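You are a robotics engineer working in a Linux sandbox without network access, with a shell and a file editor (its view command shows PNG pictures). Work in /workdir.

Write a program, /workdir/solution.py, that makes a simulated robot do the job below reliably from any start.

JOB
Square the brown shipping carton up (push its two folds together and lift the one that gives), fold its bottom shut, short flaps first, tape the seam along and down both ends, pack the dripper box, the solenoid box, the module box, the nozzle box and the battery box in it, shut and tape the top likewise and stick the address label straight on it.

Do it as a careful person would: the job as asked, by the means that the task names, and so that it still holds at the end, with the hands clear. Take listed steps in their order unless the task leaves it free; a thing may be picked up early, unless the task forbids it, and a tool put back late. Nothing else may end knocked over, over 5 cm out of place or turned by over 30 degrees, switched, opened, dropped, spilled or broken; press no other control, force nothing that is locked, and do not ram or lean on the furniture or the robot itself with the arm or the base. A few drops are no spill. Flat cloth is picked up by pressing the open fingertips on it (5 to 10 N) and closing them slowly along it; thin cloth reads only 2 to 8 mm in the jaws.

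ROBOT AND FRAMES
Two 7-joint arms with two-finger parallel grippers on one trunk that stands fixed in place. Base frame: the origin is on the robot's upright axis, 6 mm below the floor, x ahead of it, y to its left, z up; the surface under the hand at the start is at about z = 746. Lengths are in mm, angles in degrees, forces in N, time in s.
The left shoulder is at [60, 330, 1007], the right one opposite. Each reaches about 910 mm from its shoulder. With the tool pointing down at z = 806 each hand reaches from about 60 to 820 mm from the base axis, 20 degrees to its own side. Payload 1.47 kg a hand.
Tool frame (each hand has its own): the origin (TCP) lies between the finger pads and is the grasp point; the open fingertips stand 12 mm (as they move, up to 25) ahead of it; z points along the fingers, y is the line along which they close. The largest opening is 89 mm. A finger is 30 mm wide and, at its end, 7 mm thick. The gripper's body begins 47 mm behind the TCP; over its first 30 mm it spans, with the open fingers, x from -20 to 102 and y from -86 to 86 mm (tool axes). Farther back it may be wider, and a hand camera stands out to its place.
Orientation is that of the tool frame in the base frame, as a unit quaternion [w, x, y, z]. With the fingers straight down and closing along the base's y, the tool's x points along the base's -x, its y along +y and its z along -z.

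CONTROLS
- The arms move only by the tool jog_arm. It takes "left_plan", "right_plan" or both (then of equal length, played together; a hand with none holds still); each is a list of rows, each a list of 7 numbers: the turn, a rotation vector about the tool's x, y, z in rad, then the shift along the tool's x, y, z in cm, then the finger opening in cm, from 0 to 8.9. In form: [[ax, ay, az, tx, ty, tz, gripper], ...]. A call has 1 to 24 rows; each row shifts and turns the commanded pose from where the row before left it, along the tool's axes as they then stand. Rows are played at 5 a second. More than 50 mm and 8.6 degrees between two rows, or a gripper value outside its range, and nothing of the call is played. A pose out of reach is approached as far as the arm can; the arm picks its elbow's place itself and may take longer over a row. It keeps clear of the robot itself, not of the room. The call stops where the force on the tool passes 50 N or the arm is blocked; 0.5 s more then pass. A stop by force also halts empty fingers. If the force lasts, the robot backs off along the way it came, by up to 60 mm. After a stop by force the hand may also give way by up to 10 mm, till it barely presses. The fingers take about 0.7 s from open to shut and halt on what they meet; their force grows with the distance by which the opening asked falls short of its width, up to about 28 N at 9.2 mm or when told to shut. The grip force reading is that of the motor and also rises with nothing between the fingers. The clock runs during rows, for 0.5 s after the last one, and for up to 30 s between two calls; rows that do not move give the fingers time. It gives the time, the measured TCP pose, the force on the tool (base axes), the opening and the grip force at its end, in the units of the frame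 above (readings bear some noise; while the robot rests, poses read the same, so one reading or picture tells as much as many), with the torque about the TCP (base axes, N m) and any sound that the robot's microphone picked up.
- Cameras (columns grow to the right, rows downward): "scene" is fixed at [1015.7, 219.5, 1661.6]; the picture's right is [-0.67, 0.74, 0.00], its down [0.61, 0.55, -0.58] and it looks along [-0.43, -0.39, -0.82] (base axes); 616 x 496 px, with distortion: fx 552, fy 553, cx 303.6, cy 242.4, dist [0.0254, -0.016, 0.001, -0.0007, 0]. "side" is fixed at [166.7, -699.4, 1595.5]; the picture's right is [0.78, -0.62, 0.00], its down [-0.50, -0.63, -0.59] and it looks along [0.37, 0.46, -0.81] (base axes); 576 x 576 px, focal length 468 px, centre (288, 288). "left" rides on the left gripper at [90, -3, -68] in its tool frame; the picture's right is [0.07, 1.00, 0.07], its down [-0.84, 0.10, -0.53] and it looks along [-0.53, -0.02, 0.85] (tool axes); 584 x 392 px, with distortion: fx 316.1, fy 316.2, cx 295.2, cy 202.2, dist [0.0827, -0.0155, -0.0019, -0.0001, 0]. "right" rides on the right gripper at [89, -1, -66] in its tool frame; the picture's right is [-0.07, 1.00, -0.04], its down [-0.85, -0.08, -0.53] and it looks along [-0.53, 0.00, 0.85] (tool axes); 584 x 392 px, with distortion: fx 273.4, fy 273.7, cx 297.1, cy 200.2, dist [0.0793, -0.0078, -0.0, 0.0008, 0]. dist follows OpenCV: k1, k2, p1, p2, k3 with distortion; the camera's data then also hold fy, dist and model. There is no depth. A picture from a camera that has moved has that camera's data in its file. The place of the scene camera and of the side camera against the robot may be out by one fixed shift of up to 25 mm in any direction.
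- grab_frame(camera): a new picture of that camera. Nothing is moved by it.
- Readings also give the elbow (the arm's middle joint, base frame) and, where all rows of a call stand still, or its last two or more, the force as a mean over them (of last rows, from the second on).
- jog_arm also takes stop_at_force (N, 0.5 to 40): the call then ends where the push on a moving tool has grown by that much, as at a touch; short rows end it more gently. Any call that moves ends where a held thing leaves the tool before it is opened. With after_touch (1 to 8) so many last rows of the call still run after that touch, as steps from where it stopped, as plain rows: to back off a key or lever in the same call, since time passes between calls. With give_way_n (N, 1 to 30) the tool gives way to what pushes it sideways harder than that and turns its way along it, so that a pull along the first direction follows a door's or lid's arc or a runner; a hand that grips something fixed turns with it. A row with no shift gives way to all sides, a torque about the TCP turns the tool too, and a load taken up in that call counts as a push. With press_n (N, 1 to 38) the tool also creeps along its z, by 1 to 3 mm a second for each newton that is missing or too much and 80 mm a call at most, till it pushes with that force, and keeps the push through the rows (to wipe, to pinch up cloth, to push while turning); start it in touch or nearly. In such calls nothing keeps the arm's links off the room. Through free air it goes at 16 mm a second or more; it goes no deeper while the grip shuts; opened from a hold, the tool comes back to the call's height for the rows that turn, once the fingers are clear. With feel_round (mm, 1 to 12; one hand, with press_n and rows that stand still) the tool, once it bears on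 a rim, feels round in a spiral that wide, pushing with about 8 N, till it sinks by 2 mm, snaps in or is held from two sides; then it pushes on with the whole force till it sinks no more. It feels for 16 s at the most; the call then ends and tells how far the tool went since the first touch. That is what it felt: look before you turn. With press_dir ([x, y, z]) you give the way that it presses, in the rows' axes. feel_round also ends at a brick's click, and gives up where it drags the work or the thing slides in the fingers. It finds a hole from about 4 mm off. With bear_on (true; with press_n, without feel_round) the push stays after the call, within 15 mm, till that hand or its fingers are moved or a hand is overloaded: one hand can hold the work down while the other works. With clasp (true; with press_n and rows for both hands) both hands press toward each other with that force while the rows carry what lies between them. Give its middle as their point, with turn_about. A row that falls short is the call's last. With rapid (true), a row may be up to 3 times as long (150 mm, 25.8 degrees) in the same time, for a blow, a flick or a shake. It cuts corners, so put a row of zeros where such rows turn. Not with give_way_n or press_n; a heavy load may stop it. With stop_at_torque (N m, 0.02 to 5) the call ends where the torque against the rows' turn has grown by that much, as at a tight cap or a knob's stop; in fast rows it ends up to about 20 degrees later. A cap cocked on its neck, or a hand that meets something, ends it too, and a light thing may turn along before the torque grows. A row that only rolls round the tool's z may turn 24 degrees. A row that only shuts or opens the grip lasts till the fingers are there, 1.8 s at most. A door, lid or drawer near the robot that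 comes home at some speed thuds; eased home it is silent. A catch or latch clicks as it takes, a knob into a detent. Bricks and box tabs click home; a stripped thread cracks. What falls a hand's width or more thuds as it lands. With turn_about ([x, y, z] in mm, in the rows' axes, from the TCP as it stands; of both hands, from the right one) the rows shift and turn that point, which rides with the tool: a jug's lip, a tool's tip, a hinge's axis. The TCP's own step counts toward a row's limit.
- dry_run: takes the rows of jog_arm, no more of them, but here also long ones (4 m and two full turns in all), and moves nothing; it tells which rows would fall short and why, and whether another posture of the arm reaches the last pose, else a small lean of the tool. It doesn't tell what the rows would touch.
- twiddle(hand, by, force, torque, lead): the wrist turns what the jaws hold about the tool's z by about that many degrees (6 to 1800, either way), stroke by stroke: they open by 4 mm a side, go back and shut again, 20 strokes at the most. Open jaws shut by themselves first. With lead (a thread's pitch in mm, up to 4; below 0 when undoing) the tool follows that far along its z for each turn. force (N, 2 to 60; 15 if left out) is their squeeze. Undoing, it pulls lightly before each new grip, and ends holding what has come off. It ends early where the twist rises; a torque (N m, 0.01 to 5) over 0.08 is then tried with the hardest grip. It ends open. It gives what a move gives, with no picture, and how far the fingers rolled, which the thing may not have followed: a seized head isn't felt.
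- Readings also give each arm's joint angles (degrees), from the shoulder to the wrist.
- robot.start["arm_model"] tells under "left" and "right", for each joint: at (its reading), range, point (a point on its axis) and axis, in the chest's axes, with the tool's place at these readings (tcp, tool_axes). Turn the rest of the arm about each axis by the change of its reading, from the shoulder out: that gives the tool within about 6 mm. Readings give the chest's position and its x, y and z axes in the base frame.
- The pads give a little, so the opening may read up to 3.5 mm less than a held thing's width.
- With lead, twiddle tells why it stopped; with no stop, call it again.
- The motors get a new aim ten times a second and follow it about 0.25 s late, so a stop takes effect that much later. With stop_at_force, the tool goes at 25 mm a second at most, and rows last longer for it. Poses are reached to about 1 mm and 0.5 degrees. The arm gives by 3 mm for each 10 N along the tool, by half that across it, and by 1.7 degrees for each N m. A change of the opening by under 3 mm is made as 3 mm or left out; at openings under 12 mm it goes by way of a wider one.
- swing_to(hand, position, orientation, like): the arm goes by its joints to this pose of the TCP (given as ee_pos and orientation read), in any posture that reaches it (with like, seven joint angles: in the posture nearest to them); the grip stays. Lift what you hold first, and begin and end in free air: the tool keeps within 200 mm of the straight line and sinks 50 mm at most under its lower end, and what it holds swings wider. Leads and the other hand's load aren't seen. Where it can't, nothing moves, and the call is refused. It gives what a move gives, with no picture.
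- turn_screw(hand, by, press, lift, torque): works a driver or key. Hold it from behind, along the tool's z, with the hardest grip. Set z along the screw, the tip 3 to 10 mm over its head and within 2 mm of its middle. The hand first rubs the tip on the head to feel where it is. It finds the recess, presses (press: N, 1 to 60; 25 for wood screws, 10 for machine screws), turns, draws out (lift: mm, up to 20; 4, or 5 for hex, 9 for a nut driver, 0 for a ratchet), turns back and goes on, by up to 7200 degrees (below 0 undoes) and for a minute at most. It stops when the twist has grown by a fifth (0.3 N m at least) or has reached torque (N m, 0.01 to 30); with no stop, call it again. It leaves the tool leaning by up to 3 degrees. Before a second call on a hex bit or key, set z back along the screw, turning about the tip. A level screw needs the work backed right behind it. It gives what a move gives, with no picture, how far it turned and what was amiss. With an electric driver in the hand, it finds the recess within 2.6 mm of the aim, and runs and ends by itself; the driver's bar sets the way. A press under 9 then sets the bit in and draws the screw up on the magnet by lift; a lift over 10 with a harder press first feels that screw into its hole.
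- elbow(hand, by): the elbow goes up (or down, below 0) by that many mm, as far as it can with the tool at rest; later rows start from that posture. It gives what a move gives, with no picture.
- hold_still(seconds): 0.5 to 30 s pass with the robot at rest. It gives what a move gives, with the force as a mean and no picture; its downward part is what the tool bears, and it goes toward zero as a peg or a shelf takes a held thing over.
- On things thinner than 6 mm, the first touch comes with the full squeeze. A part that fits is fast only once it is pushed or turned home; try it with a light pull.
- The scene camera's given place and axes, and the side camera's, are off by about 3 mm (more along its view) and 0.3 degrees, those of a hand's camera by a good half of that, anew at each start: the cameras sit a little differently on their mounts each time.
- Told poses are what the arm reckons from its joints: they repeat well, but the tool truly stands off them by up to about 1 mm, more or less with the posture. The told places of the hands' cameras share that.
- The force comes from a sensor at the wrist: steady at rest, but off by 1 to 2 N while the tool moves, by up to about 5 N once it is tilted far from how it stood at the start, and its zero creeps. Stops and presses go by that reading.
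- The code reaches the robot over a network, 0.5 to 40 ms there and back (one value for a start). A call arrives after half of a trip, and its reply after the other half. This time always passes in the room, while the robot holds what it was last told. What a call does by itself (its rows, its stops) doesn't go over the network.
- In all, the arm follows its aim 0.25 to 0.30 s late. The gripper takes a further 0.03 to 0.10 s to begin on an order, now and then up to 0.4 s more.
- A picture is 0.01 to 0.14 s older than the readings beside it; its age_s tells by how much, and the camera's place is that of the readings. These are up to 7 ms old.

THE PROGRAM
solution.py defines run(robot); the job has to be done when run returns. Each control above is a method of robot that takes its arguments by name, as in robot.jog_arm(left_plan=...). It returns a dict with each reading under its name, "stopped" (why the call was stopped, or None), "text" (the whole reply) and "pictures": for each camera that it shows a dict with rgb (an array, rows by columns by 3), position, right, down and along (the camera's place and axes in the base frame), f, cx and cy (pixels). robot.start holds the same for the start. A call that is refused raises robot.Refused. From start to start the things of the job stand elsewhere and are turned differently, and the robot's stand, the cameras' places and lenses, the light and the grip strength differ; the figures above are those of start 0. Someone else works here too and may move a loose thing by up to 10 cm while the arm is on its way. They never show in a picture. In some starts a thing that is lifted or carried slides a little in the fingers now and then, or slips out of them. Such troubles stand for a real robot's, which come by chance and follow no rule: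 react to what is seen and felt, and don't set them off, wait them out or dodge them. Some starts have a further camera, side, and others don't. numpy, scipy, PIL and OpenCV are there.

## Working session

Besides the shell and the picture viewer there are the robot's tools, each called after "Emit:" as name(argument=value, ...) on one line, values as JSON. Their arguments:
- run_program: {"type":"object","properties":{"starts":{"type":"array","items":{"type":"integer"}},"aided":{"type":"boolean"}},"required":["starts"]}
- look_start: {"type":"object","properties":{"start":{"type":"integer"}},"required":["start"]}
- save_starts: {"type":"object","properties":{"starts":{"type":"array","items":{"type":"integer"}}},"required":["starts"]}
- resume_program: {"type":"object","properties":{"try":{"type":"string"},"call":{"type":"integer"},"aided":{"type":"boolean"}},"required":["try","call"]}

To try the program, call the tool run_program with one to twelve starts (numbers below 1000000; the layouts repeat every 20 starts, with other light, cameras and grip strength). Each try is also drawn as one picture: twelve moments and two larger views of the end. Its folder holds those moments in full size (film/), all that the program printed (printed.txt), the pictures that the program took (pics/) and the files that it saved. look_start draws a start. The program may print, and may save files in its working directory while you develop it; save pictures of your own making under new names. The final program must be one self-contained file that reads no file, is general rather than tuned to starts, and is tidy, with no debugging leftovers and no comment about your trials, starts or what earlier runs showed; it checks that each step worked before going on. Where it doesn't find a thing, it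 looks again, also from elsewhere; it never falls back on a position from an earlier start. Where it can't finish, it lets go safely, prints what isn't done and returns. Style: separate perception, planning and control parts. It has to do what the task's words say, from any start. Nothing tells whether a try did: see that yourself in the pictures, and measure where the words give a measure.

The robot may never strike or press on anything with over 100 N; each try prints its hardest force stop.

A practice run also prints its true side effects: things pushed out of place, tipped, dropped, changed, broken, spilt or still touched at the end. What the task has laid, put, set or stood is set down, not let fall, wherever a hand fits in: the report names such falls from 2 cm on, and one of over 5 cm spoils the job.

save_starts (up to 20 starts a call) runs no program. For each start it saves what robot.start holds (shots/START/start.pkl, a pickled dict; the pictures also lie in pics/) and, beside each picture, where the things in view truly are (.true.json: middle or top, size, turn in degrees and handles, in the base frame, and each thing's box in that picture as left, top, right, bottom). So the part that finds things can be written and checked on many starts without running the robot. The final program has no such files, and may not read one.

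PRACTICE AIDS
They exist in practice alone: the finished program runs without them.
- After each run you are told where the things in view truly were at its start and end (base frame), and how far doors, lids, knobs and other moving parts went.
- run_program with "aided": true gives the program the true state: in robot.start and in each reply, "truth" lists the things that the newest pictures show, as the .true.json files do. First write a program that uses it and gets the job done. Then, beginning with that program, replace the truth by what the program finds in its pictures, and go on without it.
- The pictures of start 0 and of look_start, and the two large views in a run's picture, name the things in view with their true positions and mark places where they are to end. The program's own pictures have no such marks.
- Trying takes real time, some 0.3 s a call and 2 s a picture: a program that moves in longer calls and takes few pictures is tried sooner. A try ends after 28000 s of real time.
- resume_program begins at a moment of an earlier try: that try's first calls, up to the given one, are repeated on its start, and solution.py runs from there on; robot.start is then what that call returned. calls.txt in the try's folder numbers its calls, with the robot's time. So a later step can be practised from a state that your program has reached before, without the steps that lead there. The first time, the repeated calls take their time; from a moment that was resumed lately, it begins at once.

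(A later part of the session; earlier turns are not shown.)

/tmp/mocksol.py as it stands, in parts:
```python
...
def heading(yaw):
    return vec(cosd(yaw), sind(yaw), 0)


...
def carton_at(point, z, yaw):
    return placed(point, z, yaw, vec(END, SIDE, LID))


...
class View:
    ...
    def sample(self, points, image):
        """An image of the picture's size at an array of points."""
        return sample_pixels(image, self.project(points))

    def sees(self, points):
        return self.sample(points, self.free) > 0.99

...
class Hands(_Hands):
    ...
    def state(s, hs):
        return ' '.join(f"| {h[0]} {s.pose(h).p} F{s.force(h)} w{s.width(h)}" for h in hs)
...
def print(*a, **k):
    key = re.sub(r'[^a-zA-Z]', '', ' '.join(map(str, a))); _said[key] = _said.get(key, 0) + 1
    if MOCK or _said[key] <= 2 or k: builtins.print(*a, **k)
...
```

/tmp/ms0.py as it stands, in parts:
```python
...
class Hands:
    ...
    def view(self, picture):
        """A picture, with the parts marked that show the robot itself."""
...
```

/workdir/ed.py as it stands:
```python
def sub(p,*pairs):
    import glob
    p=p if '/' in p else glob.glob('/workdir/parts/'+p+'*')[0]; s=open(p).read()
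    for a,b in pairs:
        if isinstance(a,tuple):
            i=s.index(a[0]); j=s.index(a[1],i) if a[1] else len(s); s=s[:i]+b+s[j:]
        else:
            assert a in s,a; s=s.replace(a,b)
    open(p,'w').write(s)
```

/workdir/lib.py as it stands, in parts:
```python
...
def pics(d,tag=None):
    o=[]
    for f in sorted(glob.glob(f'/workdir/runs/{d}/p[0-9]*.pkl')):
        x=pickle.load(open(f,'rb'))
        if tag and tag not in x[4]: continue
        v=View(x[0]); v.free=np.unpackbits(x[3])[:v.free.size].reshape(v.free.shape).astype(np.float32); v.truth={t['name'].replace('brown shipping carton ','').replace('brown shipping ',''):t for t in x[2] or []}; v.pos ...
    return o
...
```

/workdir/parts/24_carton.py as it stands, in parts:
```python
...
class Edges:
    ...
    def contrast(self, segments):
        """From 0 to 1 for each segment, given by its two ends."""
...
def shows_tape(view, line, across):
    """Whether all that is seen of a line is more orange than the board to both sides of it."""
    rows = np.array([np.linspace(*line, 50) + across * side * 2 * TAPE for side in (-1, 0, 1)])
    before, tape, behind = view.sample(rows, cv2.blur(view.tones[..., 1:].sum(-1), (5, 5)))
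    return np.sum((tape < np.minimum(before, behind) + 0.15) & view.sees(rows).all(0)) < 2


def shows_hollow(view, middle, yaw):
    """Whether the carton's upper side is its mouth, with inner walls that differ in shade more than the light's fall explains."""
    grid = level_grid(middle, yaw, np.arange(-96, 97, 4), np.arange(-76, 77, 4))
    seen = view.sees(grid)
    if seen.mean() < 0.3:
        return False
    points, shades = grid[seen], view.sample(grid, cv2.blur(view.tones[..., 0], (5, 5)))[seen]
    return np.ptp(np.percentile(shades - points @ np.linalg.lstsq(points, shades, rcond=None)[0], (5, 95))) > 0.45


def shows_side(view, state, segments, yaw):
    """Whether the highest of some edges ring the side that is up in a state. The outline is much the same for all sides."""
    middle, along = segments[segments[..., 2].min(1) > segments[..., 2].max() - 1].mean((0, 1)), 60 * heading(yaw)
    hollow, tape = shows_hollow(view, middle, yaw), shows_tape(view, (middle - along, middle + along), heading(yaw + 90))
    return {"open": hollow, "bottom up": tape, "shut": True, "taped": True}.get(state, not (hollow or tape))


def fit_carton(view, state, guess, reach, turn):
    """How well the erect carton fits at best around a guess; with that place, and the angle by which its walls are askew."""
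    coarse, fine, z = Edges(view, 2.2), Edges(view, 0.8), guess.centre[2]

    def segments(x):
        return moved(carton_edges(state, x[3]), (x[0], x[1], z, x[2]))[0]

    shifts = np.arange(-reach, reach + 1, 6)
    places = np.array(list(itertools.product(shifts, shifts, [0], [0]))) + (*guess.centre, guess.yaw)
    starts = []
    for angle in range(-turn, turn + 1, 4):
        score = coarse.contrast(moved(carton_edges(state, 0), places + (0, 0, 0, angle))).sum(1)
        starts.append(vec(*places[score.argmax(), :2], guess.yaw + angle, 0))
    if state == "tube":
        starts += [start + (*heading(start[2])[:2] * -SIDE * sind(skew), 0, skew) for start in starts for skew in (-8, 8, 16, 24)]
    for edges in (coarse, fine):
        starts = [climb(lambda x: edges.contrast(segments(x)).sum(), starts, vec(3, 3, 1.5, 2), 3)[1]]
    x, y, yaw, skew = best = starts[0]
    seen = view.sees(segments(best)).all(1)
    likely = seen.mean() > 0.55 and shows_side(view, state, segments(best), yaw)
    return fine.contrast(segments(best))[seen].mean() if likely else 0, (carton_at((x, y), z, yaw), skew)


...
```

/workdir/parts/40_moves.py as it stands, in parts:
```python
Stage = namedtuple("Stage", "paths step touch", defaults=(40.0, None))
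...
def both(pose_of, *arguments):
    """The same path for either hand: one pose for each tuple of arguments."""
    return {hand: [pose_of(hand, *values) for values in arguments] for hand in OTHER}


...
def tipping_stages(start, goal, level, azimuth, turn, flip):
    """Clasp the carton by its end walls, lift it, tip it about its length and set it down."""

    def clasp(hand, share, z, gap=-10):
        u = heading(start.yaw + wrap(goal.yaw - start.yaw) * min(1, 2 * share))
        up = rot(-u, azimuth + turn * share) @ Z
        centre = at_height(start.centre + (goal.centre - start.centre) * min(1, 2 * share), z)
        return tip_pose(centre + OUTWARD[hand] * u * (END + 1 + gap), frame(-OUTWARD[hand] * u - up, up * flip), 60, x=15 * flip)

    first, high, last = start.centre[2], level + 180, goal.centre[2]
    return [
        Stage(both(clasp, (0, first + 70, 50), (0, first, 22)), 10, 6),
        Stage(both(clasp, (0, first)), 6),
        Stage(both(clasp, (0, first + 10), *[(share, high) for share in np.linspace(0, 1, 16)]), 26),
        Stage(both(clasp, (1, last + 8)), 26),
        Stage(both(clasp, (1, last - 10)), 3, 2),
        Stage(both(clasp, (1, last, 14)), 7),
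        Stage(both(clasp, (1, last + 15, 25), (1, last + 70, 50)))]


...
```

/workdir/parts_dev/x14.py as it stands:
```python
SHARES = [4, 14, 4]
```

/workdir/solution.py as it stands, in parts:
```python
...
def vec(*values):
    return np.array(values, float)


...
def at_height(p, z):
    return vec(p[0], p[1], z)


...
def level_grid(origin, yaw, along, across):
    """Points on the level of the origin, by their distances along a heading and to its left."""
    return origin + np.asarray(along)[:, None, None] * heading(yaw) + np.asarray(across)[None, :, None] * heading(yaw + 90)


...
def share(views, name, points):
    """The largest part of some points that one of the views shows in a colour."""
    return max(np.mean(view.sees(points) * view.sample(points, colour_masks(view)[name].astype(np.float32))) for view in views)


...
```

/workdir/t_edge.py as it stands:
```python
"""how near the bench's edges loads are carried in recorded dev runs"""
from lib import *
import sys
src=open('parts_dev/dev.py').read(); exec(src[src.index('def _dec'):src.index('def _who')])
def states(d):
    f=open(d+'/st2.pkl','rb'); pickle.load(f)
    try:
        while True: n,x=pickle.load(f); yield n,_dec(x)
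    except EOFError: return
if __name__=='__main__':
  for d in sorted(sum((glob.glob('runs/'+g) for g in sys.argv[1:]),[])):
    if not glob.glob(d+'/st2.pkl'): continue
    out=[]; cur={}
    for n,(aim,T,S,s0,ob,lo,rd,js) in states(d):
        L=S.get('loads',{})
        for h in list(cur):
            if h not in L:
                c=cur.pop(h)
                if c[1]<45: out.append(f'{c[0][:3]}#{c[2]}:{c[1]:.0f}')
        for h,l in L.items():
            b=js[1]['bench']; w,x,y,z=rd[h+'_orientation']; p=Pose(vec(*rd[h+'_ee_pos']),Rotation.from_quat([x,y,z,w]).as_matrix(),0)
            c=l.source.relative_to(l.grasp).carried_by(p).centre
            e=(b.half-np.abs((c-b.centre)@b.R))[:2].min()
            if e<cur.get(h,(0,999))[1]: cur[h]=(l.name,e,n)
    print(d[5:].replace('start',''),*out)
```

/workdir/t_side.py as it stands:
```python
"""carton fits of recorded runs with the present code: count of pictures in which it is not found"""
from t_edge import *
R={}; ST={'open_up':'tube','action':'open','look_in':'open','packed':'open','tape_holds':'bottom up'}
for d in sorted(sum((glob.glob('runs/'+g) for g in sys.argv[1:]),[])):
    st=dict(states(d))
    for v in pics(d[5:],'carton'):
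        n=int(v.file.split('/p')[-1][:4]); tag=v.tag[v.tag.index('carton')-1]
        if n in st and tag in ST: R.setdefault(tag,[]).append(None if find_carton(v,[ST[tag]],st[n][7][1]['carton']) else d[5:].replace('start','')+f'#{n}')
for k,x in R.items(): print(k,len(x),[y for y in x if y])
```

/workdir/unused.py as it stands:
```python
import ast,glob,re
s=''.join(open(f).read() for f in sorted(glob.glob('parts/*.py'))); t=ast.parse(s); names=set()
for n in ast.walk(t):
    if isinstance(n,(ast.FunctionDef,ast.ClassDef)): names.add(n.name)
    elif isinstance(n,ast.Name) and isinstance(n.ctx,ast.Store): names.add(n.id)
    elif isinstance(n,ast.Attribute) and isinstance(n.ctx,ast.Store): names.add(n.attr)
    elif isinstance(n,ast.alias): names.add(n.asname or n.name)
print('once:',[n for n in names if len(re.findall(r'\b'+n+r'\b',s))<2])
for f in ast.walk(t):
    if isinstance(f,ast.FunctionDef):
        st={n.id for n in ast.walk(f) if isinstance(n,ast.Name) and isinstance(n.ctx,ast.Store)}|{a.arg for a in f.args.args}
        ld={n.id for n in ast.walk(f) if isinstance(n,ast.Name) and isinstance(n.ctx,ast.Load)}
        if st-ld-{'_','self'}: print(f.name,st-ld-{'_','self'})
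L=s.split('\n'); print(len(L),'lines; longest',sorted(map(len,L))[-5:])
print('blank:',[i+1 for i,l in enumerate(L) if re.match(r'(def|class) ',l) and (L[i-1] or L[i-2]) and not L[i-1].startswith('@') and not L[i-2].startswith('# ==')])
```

```bash
cd /workdir; cp final_v6.py solution.py; grep -n "^def colour_masks" -A24 parts/2*.py | cut -d- -f3- | cut -c1-150; grep -n "^def share" -A6 parts/2*.py | cut -d- -f3-; cat > t_col.py <<'E'
from t_edge import *
np.set_printoptions(precision=2)
def m(v,c,z):
    g=level_grid(at_height(c[0],z),c[1],np.arange(-96,97,4),np.arange(-76,77,4)).reshape(-1,3)
    return [share([v],k,g) for k in ('wood','white','grey')]
R={}
for d in sorted(sum((glob.glob('runs/'+g) for g in sys.argv[1:]),[])):
    st=dict(states(d))
    for v in pics(d[5:],'carton'):
        n=int(v.file.split('/p')[-1][:4]); tag=v.tag[v.tag.index('carton')-1]
        if n in st: v.learnt=st[n][2]['learnt'][v.file.split('_')[-1][:-4]]; b=st[n][4]['carton']; R.setdefault(tag,[]).append(m(v,(b.centre,b.yaw),b.top))
for k,x in R.items(): print(k,len(x),*np.percentile(x,(0,5,50,95,100),axis=0).T)
st=dict(states('runs/103_start452')); L=st[max(st)][2]['learnt']['left']
for v in pics('103_start452')[-5:]: v.learnt=L; print(v.file[-13:-9],np.array(m(v,(vec(744,-181,0),-92),917)),np.array(m(v,(vec(815,-197,0),-88),917)))
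E
python3 t_col.py '07[68]*' '08[018]*' '096*'
```

```text
parts/22_things.py:11:def colour_masks(view):
    """For each of the known colours, and for wood or board, the pixels that are nearest to it."""
    if view.masks is None:
        wood = wood_tone(view)
        cast = np.clip(wood[1:] - (0.15, 0.24), -0.12, 0.12) / 2
        palette = {**{name: cast + colour for name, colour in COLOURS.items()}, "wood": wood[1:], **view.learnt}
        nearest = np.argmin([np.square(view.tones[..., 1:] - colour.astype(np.float32)).sum(-1) for colour in palette.values()], 0)
        view.masks = {name: nearest == i for i, name in enumerate(palette)}
        view.masks["wood"] |= view.masks["bench"]
        view.masks["red"] = view.masks["solenoid"] = view.masks["solenoid"] | view.masks["scarlet"]
        view.masks["orange"] = view.masks["tape"] | view.masks["battery"]
        view.masks["white"] = view.masks["grey"] & (view.tones[..., 0] > wood[0] + 0.15)
        view.masks["dark"] = view.masks["grey"] & (view.tones[..., 0] < wood[0] - 0.15)
    return view.masks


def blobs(view, mask, z, least_area):
    """The middles of a mask's patches on a level, with their areas there."""
    mask = cv2.morphologyEx((mask * view.free).astype(np.uint8), cv2.MORPH_OPEN, np.ones((3, 3)))
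    _, _, stats, middles = cv2.connectedComponentsWithStats(mask)
    if len(middles) < 2:
        return []
    points = view.on_level(middles[1:], z)
    areas = stats[1:, cv2.CC_STAT_AREA] * (view.depth(points) / view.K[0, 0]) ** 2
    return [(area, point) for area, point in zip(areas, points)
parts/22_things.py:80:def share(views, name, points):
    """The largest part of some points that one of the views shows in a colour."""
    return max(np.mean(view.sees(points) * view.sample(points, colour_masks(view)[name].astype(np.float32))) for view in views)


def box_outlines(views, name):
    return Outlines(views, [1.15 * masks[name] - 0.85 * masks["wood"] + 0.3 * masks["white"] - 0.15 for masks in map(colour_masks, views)])Traceback (most recent call last):
  File "/workdir/t_col.py", line 11, in <module>
    if n in st: v.learnt=st[n][2]['learnt'][v.file.split('_')[-1][:-4]]; b=st[n][4]['carton']; R.setdefault(tag,[]).append(m(v,(b.centre,b.yaw),b.top))
                         ~~~~~~~~^^^^^^^^^^
KeyError: 'learnt'
```

```bash
cd /workdir; cat > t_col.py <<'E'
from t_edge import *
np.set_printoptions(precision=2)
def m(v,c,z):
    g=level_grid(at_height(c[0],z),c[1],np.arange(-96,97,4),np.arange(-76,77,4)); s=v.sees(g)
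    w=v.sample(g,cv2.blur(v.tones,(5,5)))[s][:,1:].sum(1)
    return [np.median(w) if s.any() else -1, share([v],'white',g), share([v],'grey',g)]
R={}
for d in sorted(sum((glob.glob('runs/'+g) for g in sys.argv[1:]),[])):
    st=dict(states(d))
    for v in pics(d[5:],'carton'):
        n=int(v.file.split('/p')[-1][:4]); tag=v.tag[v.tag.index('carton')-1]
        if n in st: b=st[n][4]['carton']; R.setdefault(tag,[]).append(m(v,(b.centre,b.yaw),b.top))
for k,x in R.items(): print(k,len(x),*np.percentile(x,(0,50,100),axis=0).T)
for v in pics('103_start452')[-5:]: print(v.file[-13:-9],np.array(m(v,(vec(744,-181,0),-92),917)),np.array(m(v,(vec(815,-197,0),-88),917)))
E
python3 t_col.py '07[68]*' '08[018]*' '096*'
```

```text
open_up 20 [0.4  0.55 0.76] [0. 0. 0.] [0. 0. 0.]
action 20 [0.28 0.46 0.69] [0. 0. 0.] [0.   0.   0.01]
fold_long 41 [0.32 0.51 0.73] [0. 0. 0.] [0. 0. 0.]
tape_holds 37 [0.41 0.56 0.77] [0. 0. 0.] [0. 0. 0.]
look_in 19 [0.37 0.51 0.73] [0. 0. 0.] [0.   0.   0.01]
packed 77 [0.27 0.47 0.64] [0.   0.   0.02] [0.   0.01 0.05]
0234 [0.1  0.61 0.68] [0.1  0.57 0.62]
0256 [0.11 0.62 0.68] [0.13 0.55 0.6 ]
0259 [0.16 0.49 0.57] [0.11 0.55 0.62]
0262 [0.11 0.62 0.7 ] [0.14 0.52 0.58]
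0270 [0.27 0.38 0.43] [0.11 0.58 0.64]
```

```bash
cd /workdir && python3 - <<'E'
from ed import sub
s=open('parts/24_carton.py').read()
old=s[s.index('def shows_hollow'):s.index('def fit_carton')]
sub('24',(old,'''def shows_hollow(view, grid):
    """Whether a level grid spans the carton's mouth, whose inner walls differ in shade more than the light's fall explains."""
    seen = view.sees(grid)
    if seen.mean() < 0.3:
        return False
    points, shades = grid[seen], view.sample(grid, cv2.blur(view.tones[..., 0], (5, 5)))[seen]
    return np.ptp(np.percentile(shades - points @ np.linalg.lstsq(points, shades, rcond=None)[0], (5, 95))) > 0.45


def side_likeness(view, state, segments, yaw):
    """From 0 to 1, how much what the highest edges ring is like the side that is up in a state. All sides have much the same outline."""
    middle, along = segments[segments[..., 2].min(1) > segments[..., 2].max() - 1].mean((0, 1)), 60 * heading(yaw)
    grid = level_grid(middle, yaw, np.arange(-96, 97, 4), np.arange(-76, 77, 4))
    hollow, tape = shows_hollow(view, grid), shows_tape(view, (middle - along, middle + along), heading(yaw + 90))
    suits = {"open": hollow, "bottom up": tape, "shut": True, "taped": True}.get(state, not (hollow or tape))
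    return suits * (1 - 0.6 * share([view], "grey", grid))


'''),
('''    likely = seen.mean() > 0.55 and shows_side(view, state, segments(best), yaw)
    return fine.contrast(segments(best))[seen].mean() if likely else 0, (carton_at((x, y), z, yaw), skew)
''','''    quality = fine.contrast(segments(best))[seen].mean() * side_likeness(view, state, segments(best), yaw) if seen.mean() > 0.55 else 0
    return quality, (carton_at((x, y), z, yaw), skew)
'''))
sub('40',('Stage(both(clasp, (1, last + 8)), 26),','Stage(both(clasp, (1, last + 8)), 10, 10),'))
E
python3 unused.py; python3 t_side.py '07[68]*' '08[018]*' '096*'; echo "SHARES = [4, 14]" > parts_dev/x14.py; ./b "x13 x14" 096_start452 188
```

```text
once: []
2612 lines; longest [136, 137, 139, 139, 145]
blank: []
open_up 20 []
action 20 []
tape_holds 37 ['078_93#176']
look_in 19 []
packed 77 []
```

Emit:
resume_program(try="096_start452", call=188, aided=true)

```text
start 452: the program ran to its end; ended at 482 s after 75 calls; force stops 0; side effects: none; picture: runs/104_start452/film.png
truly, at the start (base frame, mm): brown shipping carton middle [445.0, -199.0, 737.0], turned -81.0 degrees; dripper box middle [500.0, 181.0, 755.0], turned 100.0 degrees; brown shipping carton inside top [405.0, -205.0, 828.0], turned -81.0 degrees; solenoid box middle [315.0, 210.0, 757.0], turned -20.0 degrees; module box middle [606.0, 209.0, 752.0], turned 7.0 degrees; nozzle box middle [377.0, -42.0, 750.0], turned 116.0 degrees; battery box middle [399.0, 105.0, 746.0], turned -27.0 degrees; address label middle [610.0, 92.0, 810.0], turned -88.0 degrees; brown shipping carton back wall middle [472.0, -377.0, 747.0], turned to 178.0 degrees (shut 90.0, open 0.0); brown shipping carton back top flap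 middle [562.0, -363.0, 747.0], turned to 0.0 degrees (shut 90.0, open 0.0); brown shipping carton left wall middle [442.0, -179.0, 744.0], turned to 2.0 degrees (shut 90.0, open 0.0); brown shipping carton right wall middle [475.0, -397.0, 740.0], turned to 2.0 degrees (shut 90.0, open 0.0); brown shipping carton back bottom flap middle [381.0, -391.0, 747.0], turned to 0.0 degrees (shut 90.0, open 0.0); brown shipping carton right top flap middle [561.0, -384.0, 740.0], turned to -0.0 degrees (shut 90.0, open 0.0); brown shipping carton left top flap middle [528.0, -166.0, 744.0], turned to 0.0 degrees (shut 90.0, open 0.0); brown shipping carton front top flap middle [535.0, -185.0, 737.0], turned to 0.0 degrees (shut 90.0, open 0.0)
truly, at the end (base frame, mm): brown shipping carton middle [557.0, -187.0, 782.0], turned -75.0 degrees; dripper box middle [500.0, 181.0, 755.0], turned 100.0 degrees; brown shipping carton inside top [468.0, -211.0, 743.0], turned -75.0 degrees; solenoid box middle [315.0, 210.0, 757.0], turned -20.0 degrees; module box middle [606.0, 209.0, 752.0], turned 7.0 degrees; nozzle box middle [377.0, -42.0, 750.0], turned 116.0 degrees; battery box middle [399.0, 105.0, 746.0], turned -27.0 degrees; address label middle [610.0, 92.0, 810.0], turned -88.0 degrees; brown shipping carton left top flap middle [439.0, -104.0, 870.0], turned to 1.3 degrees (shut 90.0, open 0.0); brown shipping carton back top flap middle [380.0, -234.0, 874.0], turned to 1.5 degrees (shut 90.0, open 0.0); brown shipping carton front top flap middle [556.0, -188.0, 874.0], turned to 1.5 degrees (shut 90.0, open 0.0); brown shipping carton right top flap middle [497.0, -318.0, 870.0], turned to 1.4 degrees (shut 90.0, open 0.0); brown shipping carton left wall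 middle [439.0, -103.0, 782.0], turned to 90.2 degrees (shut 90.0, open 0.0); brown shipping carton back wall middle [379.0, -235.0, 782.0], turned to 89.8 degrees (shut 90.0, open 0.0); brown shipping carton left bottom flap middle [451.0, -147.0, 740.0], turned to 89.9 degrees (shut 90.0, open 0.0); brown shipping carton right wall middle [497.0, -319.0, 782.0], turned to 90.2 degrees (shut 90.0, open 0.0)
truly, parts that move: brown shipping carton back wall turns from 90 (shut) to 0 (open) degrees: 178 at the start, 89.8 to 178 on the way, 89.8 at the end; brown shipping carton back top flap turns from 90 (shut) to 0 (open) degrees: 0 at the start, 0 to 2.1 on the way, 1.5 at the end; brown shipping carton left wall turns from 90 (shut) to 0 (open) degrees: 2 at the start, 2 to 90.2 on the way, 90.2 at the end; brown shipping carton right wall turns from 90 (shut) to 0 (open) degrees: 2 at the start, 2 to 90.2 on the way, 90.2 at the end; brown shipping carton back bottom flap turns from 90 (shut) to 0 (open) degrees: 0 at the start, 0 to 90.3 on the way, 90.1 at the end; brown shipping carton right top flap turns from 90 (shut) to 0 (open) degrees: -0 at the start, -0 to 2.7 on the way, 1.4 at the end; brown shipping carton left top flap turns from 90 (shut) to 0 (open) degrees: 0 at the start, 0 to 1.3 on the way, 1.3 at the end; brown shipping carton front top flap turns from 90 (shut) to 0 (open) degrees: 0 at the start, 0 to 1.7 on the way, 1.5 at the end
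#196 letting slip at 4
#197 {'stopped': 'stopped in row 10 (left hand): the held thing left the tool; the commanded pose is now the measured one'}
  fit mouth near [0.0, 0.0] None None
  fit mouth near [0.73] [  1.7 -17. ] [-2.5  0.4]
#221 letting slip at 14
  fit open [0.0, 0.0] None None
  fit open [0.0, 0.0] None None
trying again: the carton is not to be seen as it should be now (open)
#245 tumbled mouth near [ 519.5 -195.7  827.3] -73
turned [ 468.3 -207.3  783.3] -74.76612045292616
#263 end, real 166s cpu 31s
```

```bash
cd /workdir && cat parts/*.py > solution.py && cp solution.py final_v7.py && python3 -c "import ast;ast.parse(open('solution.py').read())" && wc -l solution.py && python3 unused.py; diff final_v6.py final_v7.py
```

```text
2611 solution.py
once: []
2612 lines; longest [136, 137, 139, 139, 145]
blank: []
694,696c694,695
< def shows_hollow(view, middle, yaw):
<     """Whether the carton's upper side is its mouth, with inner walls that differ in shade more than the light's fall explains."""
<     grid = level_grid(middle, yaw, np.arange(-96, 97, 4), np.arange(-76, 77, 4))
---
> def shows_hollow(view, grid):
>     """Whether a level grid spans the carton's mouth, whose inner walls differ in shade more than the light's fall explains."""
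704,709c703,709
< def shows_side(view, state, carton):
<     """Whether the right side is up. The outline is much the same for all of them."""
<     if state in MOUTH:
<         left, middle, right = (carton.at(x, MOUTH[state] * (STANDING - SIDE), SIDE) for x in (-60, 0, 60))
<         return not shows_hollow(view, middle, carton.yaw) and not shows_tape(view, (left, right), carton.R[:, 1])
<     return state != "open" or shows_hollow(view, carton.at(0, 0, STANDING), carton.yaw)
---
> def side_likeness(view, state, segments, yaw):
>     """From 0 to 1, how much what the highest edges ring is like the side that is up in a state. All sides have much the same outline."""
>     middle, along = segments[segments[..., 2].min(1) > segments[..., 2].max() - 1].mean((0, 1)), 60 * heading(yaw)
>     grid = level_grid(middle, yaw, np.arange(-96, 97, 4), np.arange(-76, 77, 4))
>     hollow, tape = shows_hollow(view, grid), shows_tape(view, (middle - along, middle + along), heading(yaw + 90))
>     suits = {"open": hollow, "bottom up": tape, "shut": True, "taped": True}.get(state, not (hollow or tape))
>     return suits * (1 - 0.6 * share([view], "grey", grid))
730,732c730,732
<     carton, seen = carton_at((x, y), z, yaw), view.sees(segments(best)).all(1)
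<     likely = seen.mean() > 0.55 and shows_side(view, state, carton)
<     return fine.contrast(segments(best))[seen].mean() if likely else 0, (carton, skew)
---
>     seen = view.sees(segments(best)).all(1)
>     quality = fine.contrast(segments(best))[seen].mean() * side_likeness(view, state, segments(best), yaw) if seen.mean() > 0.55 else 0
>     return quality, (carton_at((x, y), z, yaw), skew)
1133c1133,1134
<         Stage(both(clasp, (0, first + 10), *[(share, high) for share in np.linspace(0, 1, 16)], (1, last + 8)), 26),
---
>         Stage(both(clasp, (0, first + 10), *[(share, high) for share in np.linspace(0, 1, 16)]), 26),
>         Stage(both(clasp, (1, last + 8)), 10, 10),
2057c2058
<                 scene.note_carton(found[0], "taped" in states)
---
>                 scene.note_carton(found[0], states[-1] in ("taped", "bottom up"))
2060a2062,2074
>     def tumbled(self, places):
>         """Search widely for a carton that has got away. `places` tell its height in each state; returns the state it is in."""
>         scene, last = self.scene, self.scene.carton
>         for view in self.pictures(LEFT, at_height(last.centre, scene.level + 2 * SIDE), 400, 0.22):
>             fits = {state: fit_carton(view, state, carton_at(last.centre, place.centre[2], last.yaw), 228, 32)
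>                     for state, place in places.items()}
>             for state in sorted((state for state in fits if fits[state][0] > 0.5), key=lambda state: -fits[state][0]):
>                 scene.note_carton(fits[state][1][0], state == "bottom up")
>                 with contextlib.suppress(Failed):
>                     self.carton(LEFT, state)
>                     return state
>         raise Failed("the carton is not to be seen")
> 
2231c2245
<         reach, squeeze, carry, land, release, leave = stages
---
>         reach, squeeze, carry, lower, land, release, leave = stages
2238c2252,2254
<         hands.play(carry, land)
---
>         hands.play(carry)
>         self.check_clasp(goal)
>         hands.play(lower, land)
2243,2245c2259,2262
<     def tip_from(self, state, goal, turn, check):
<         """Tip the carton; if it gets away or falls back as it was, find it again."""
<         scene, height = self.scene, self.scene.carton.centre[2]
---
>     def tip_through(self, places, turn, look):
>         """Tip the carton through some states, each given with its place. If it gets away, go on from where it has tumbled to."""
>         states = list(places)
>         ahead, goal = states[1:], places[states[-1]]
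2248,2249c2265,2267
<             self.tip(goal, turn)
<             check()
---
>             while ahead:
>                 self.tip(places[ahead[0]], turn)
>                 look(ahead.pop(0))
2252,2253c2270
<             scene.note_carton(carton_at(scene.carton.centre, height, scene.carton.yaw), state == "taped")
<             self.lookout.carton(LEFT, state)
---
>             ahead[:] = states[states.index(self.lookout.tumbled(places)) + 1:]
2255c2272,2277
<         self.insist(action, mend)
---
>         self.insist(action, mend, tries=4)
>         if max(map(norm, self.scene.carton.corners() - goal.corners())) > 50:
>             with contextlib.suppress(Failed):
>                 self.tip(goal, 0)
>             self.clear_hands()
>             look(states[-1])
2259,2263c2281
<         self.tip_from("tube", place, 90, partial(self.lookout.carton, RIGHT, "open"))
< 
<     def look_in(self):
<         self.hands.park(RIGHT)
<         self.lookout.carton(LEFT, "open")
---
>         self.tip_through({"tube": self.scene.carton, "open": place}, 90, partial(self.lookout.carton, RIGHT))
2265a2284,2288
>         def look(state):
>             if state == "open":
>                 self.hands.park(RIGHT)
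>             self.lookout.carton(LEFT, state)
> 
2268,2269c2291
<         self.tip_from("taped", lying, turn, partial(self.lookout.carton, LEFT, on_side))
<         self.tip_from(on_side, upright, turn, self.look_in)
---
>         self.tip_through({"bottom up": self.scene.carton, on_side: lying, "open": upright}, turn, look)
```

```bash
cd /workdir && cmp solution.py final_v7.py && cat parts/*.py | cmp - solution.py; grep -n "truth\|open(\|pickle\|imwrite" solution.py | head
```

```text
(no output)
```

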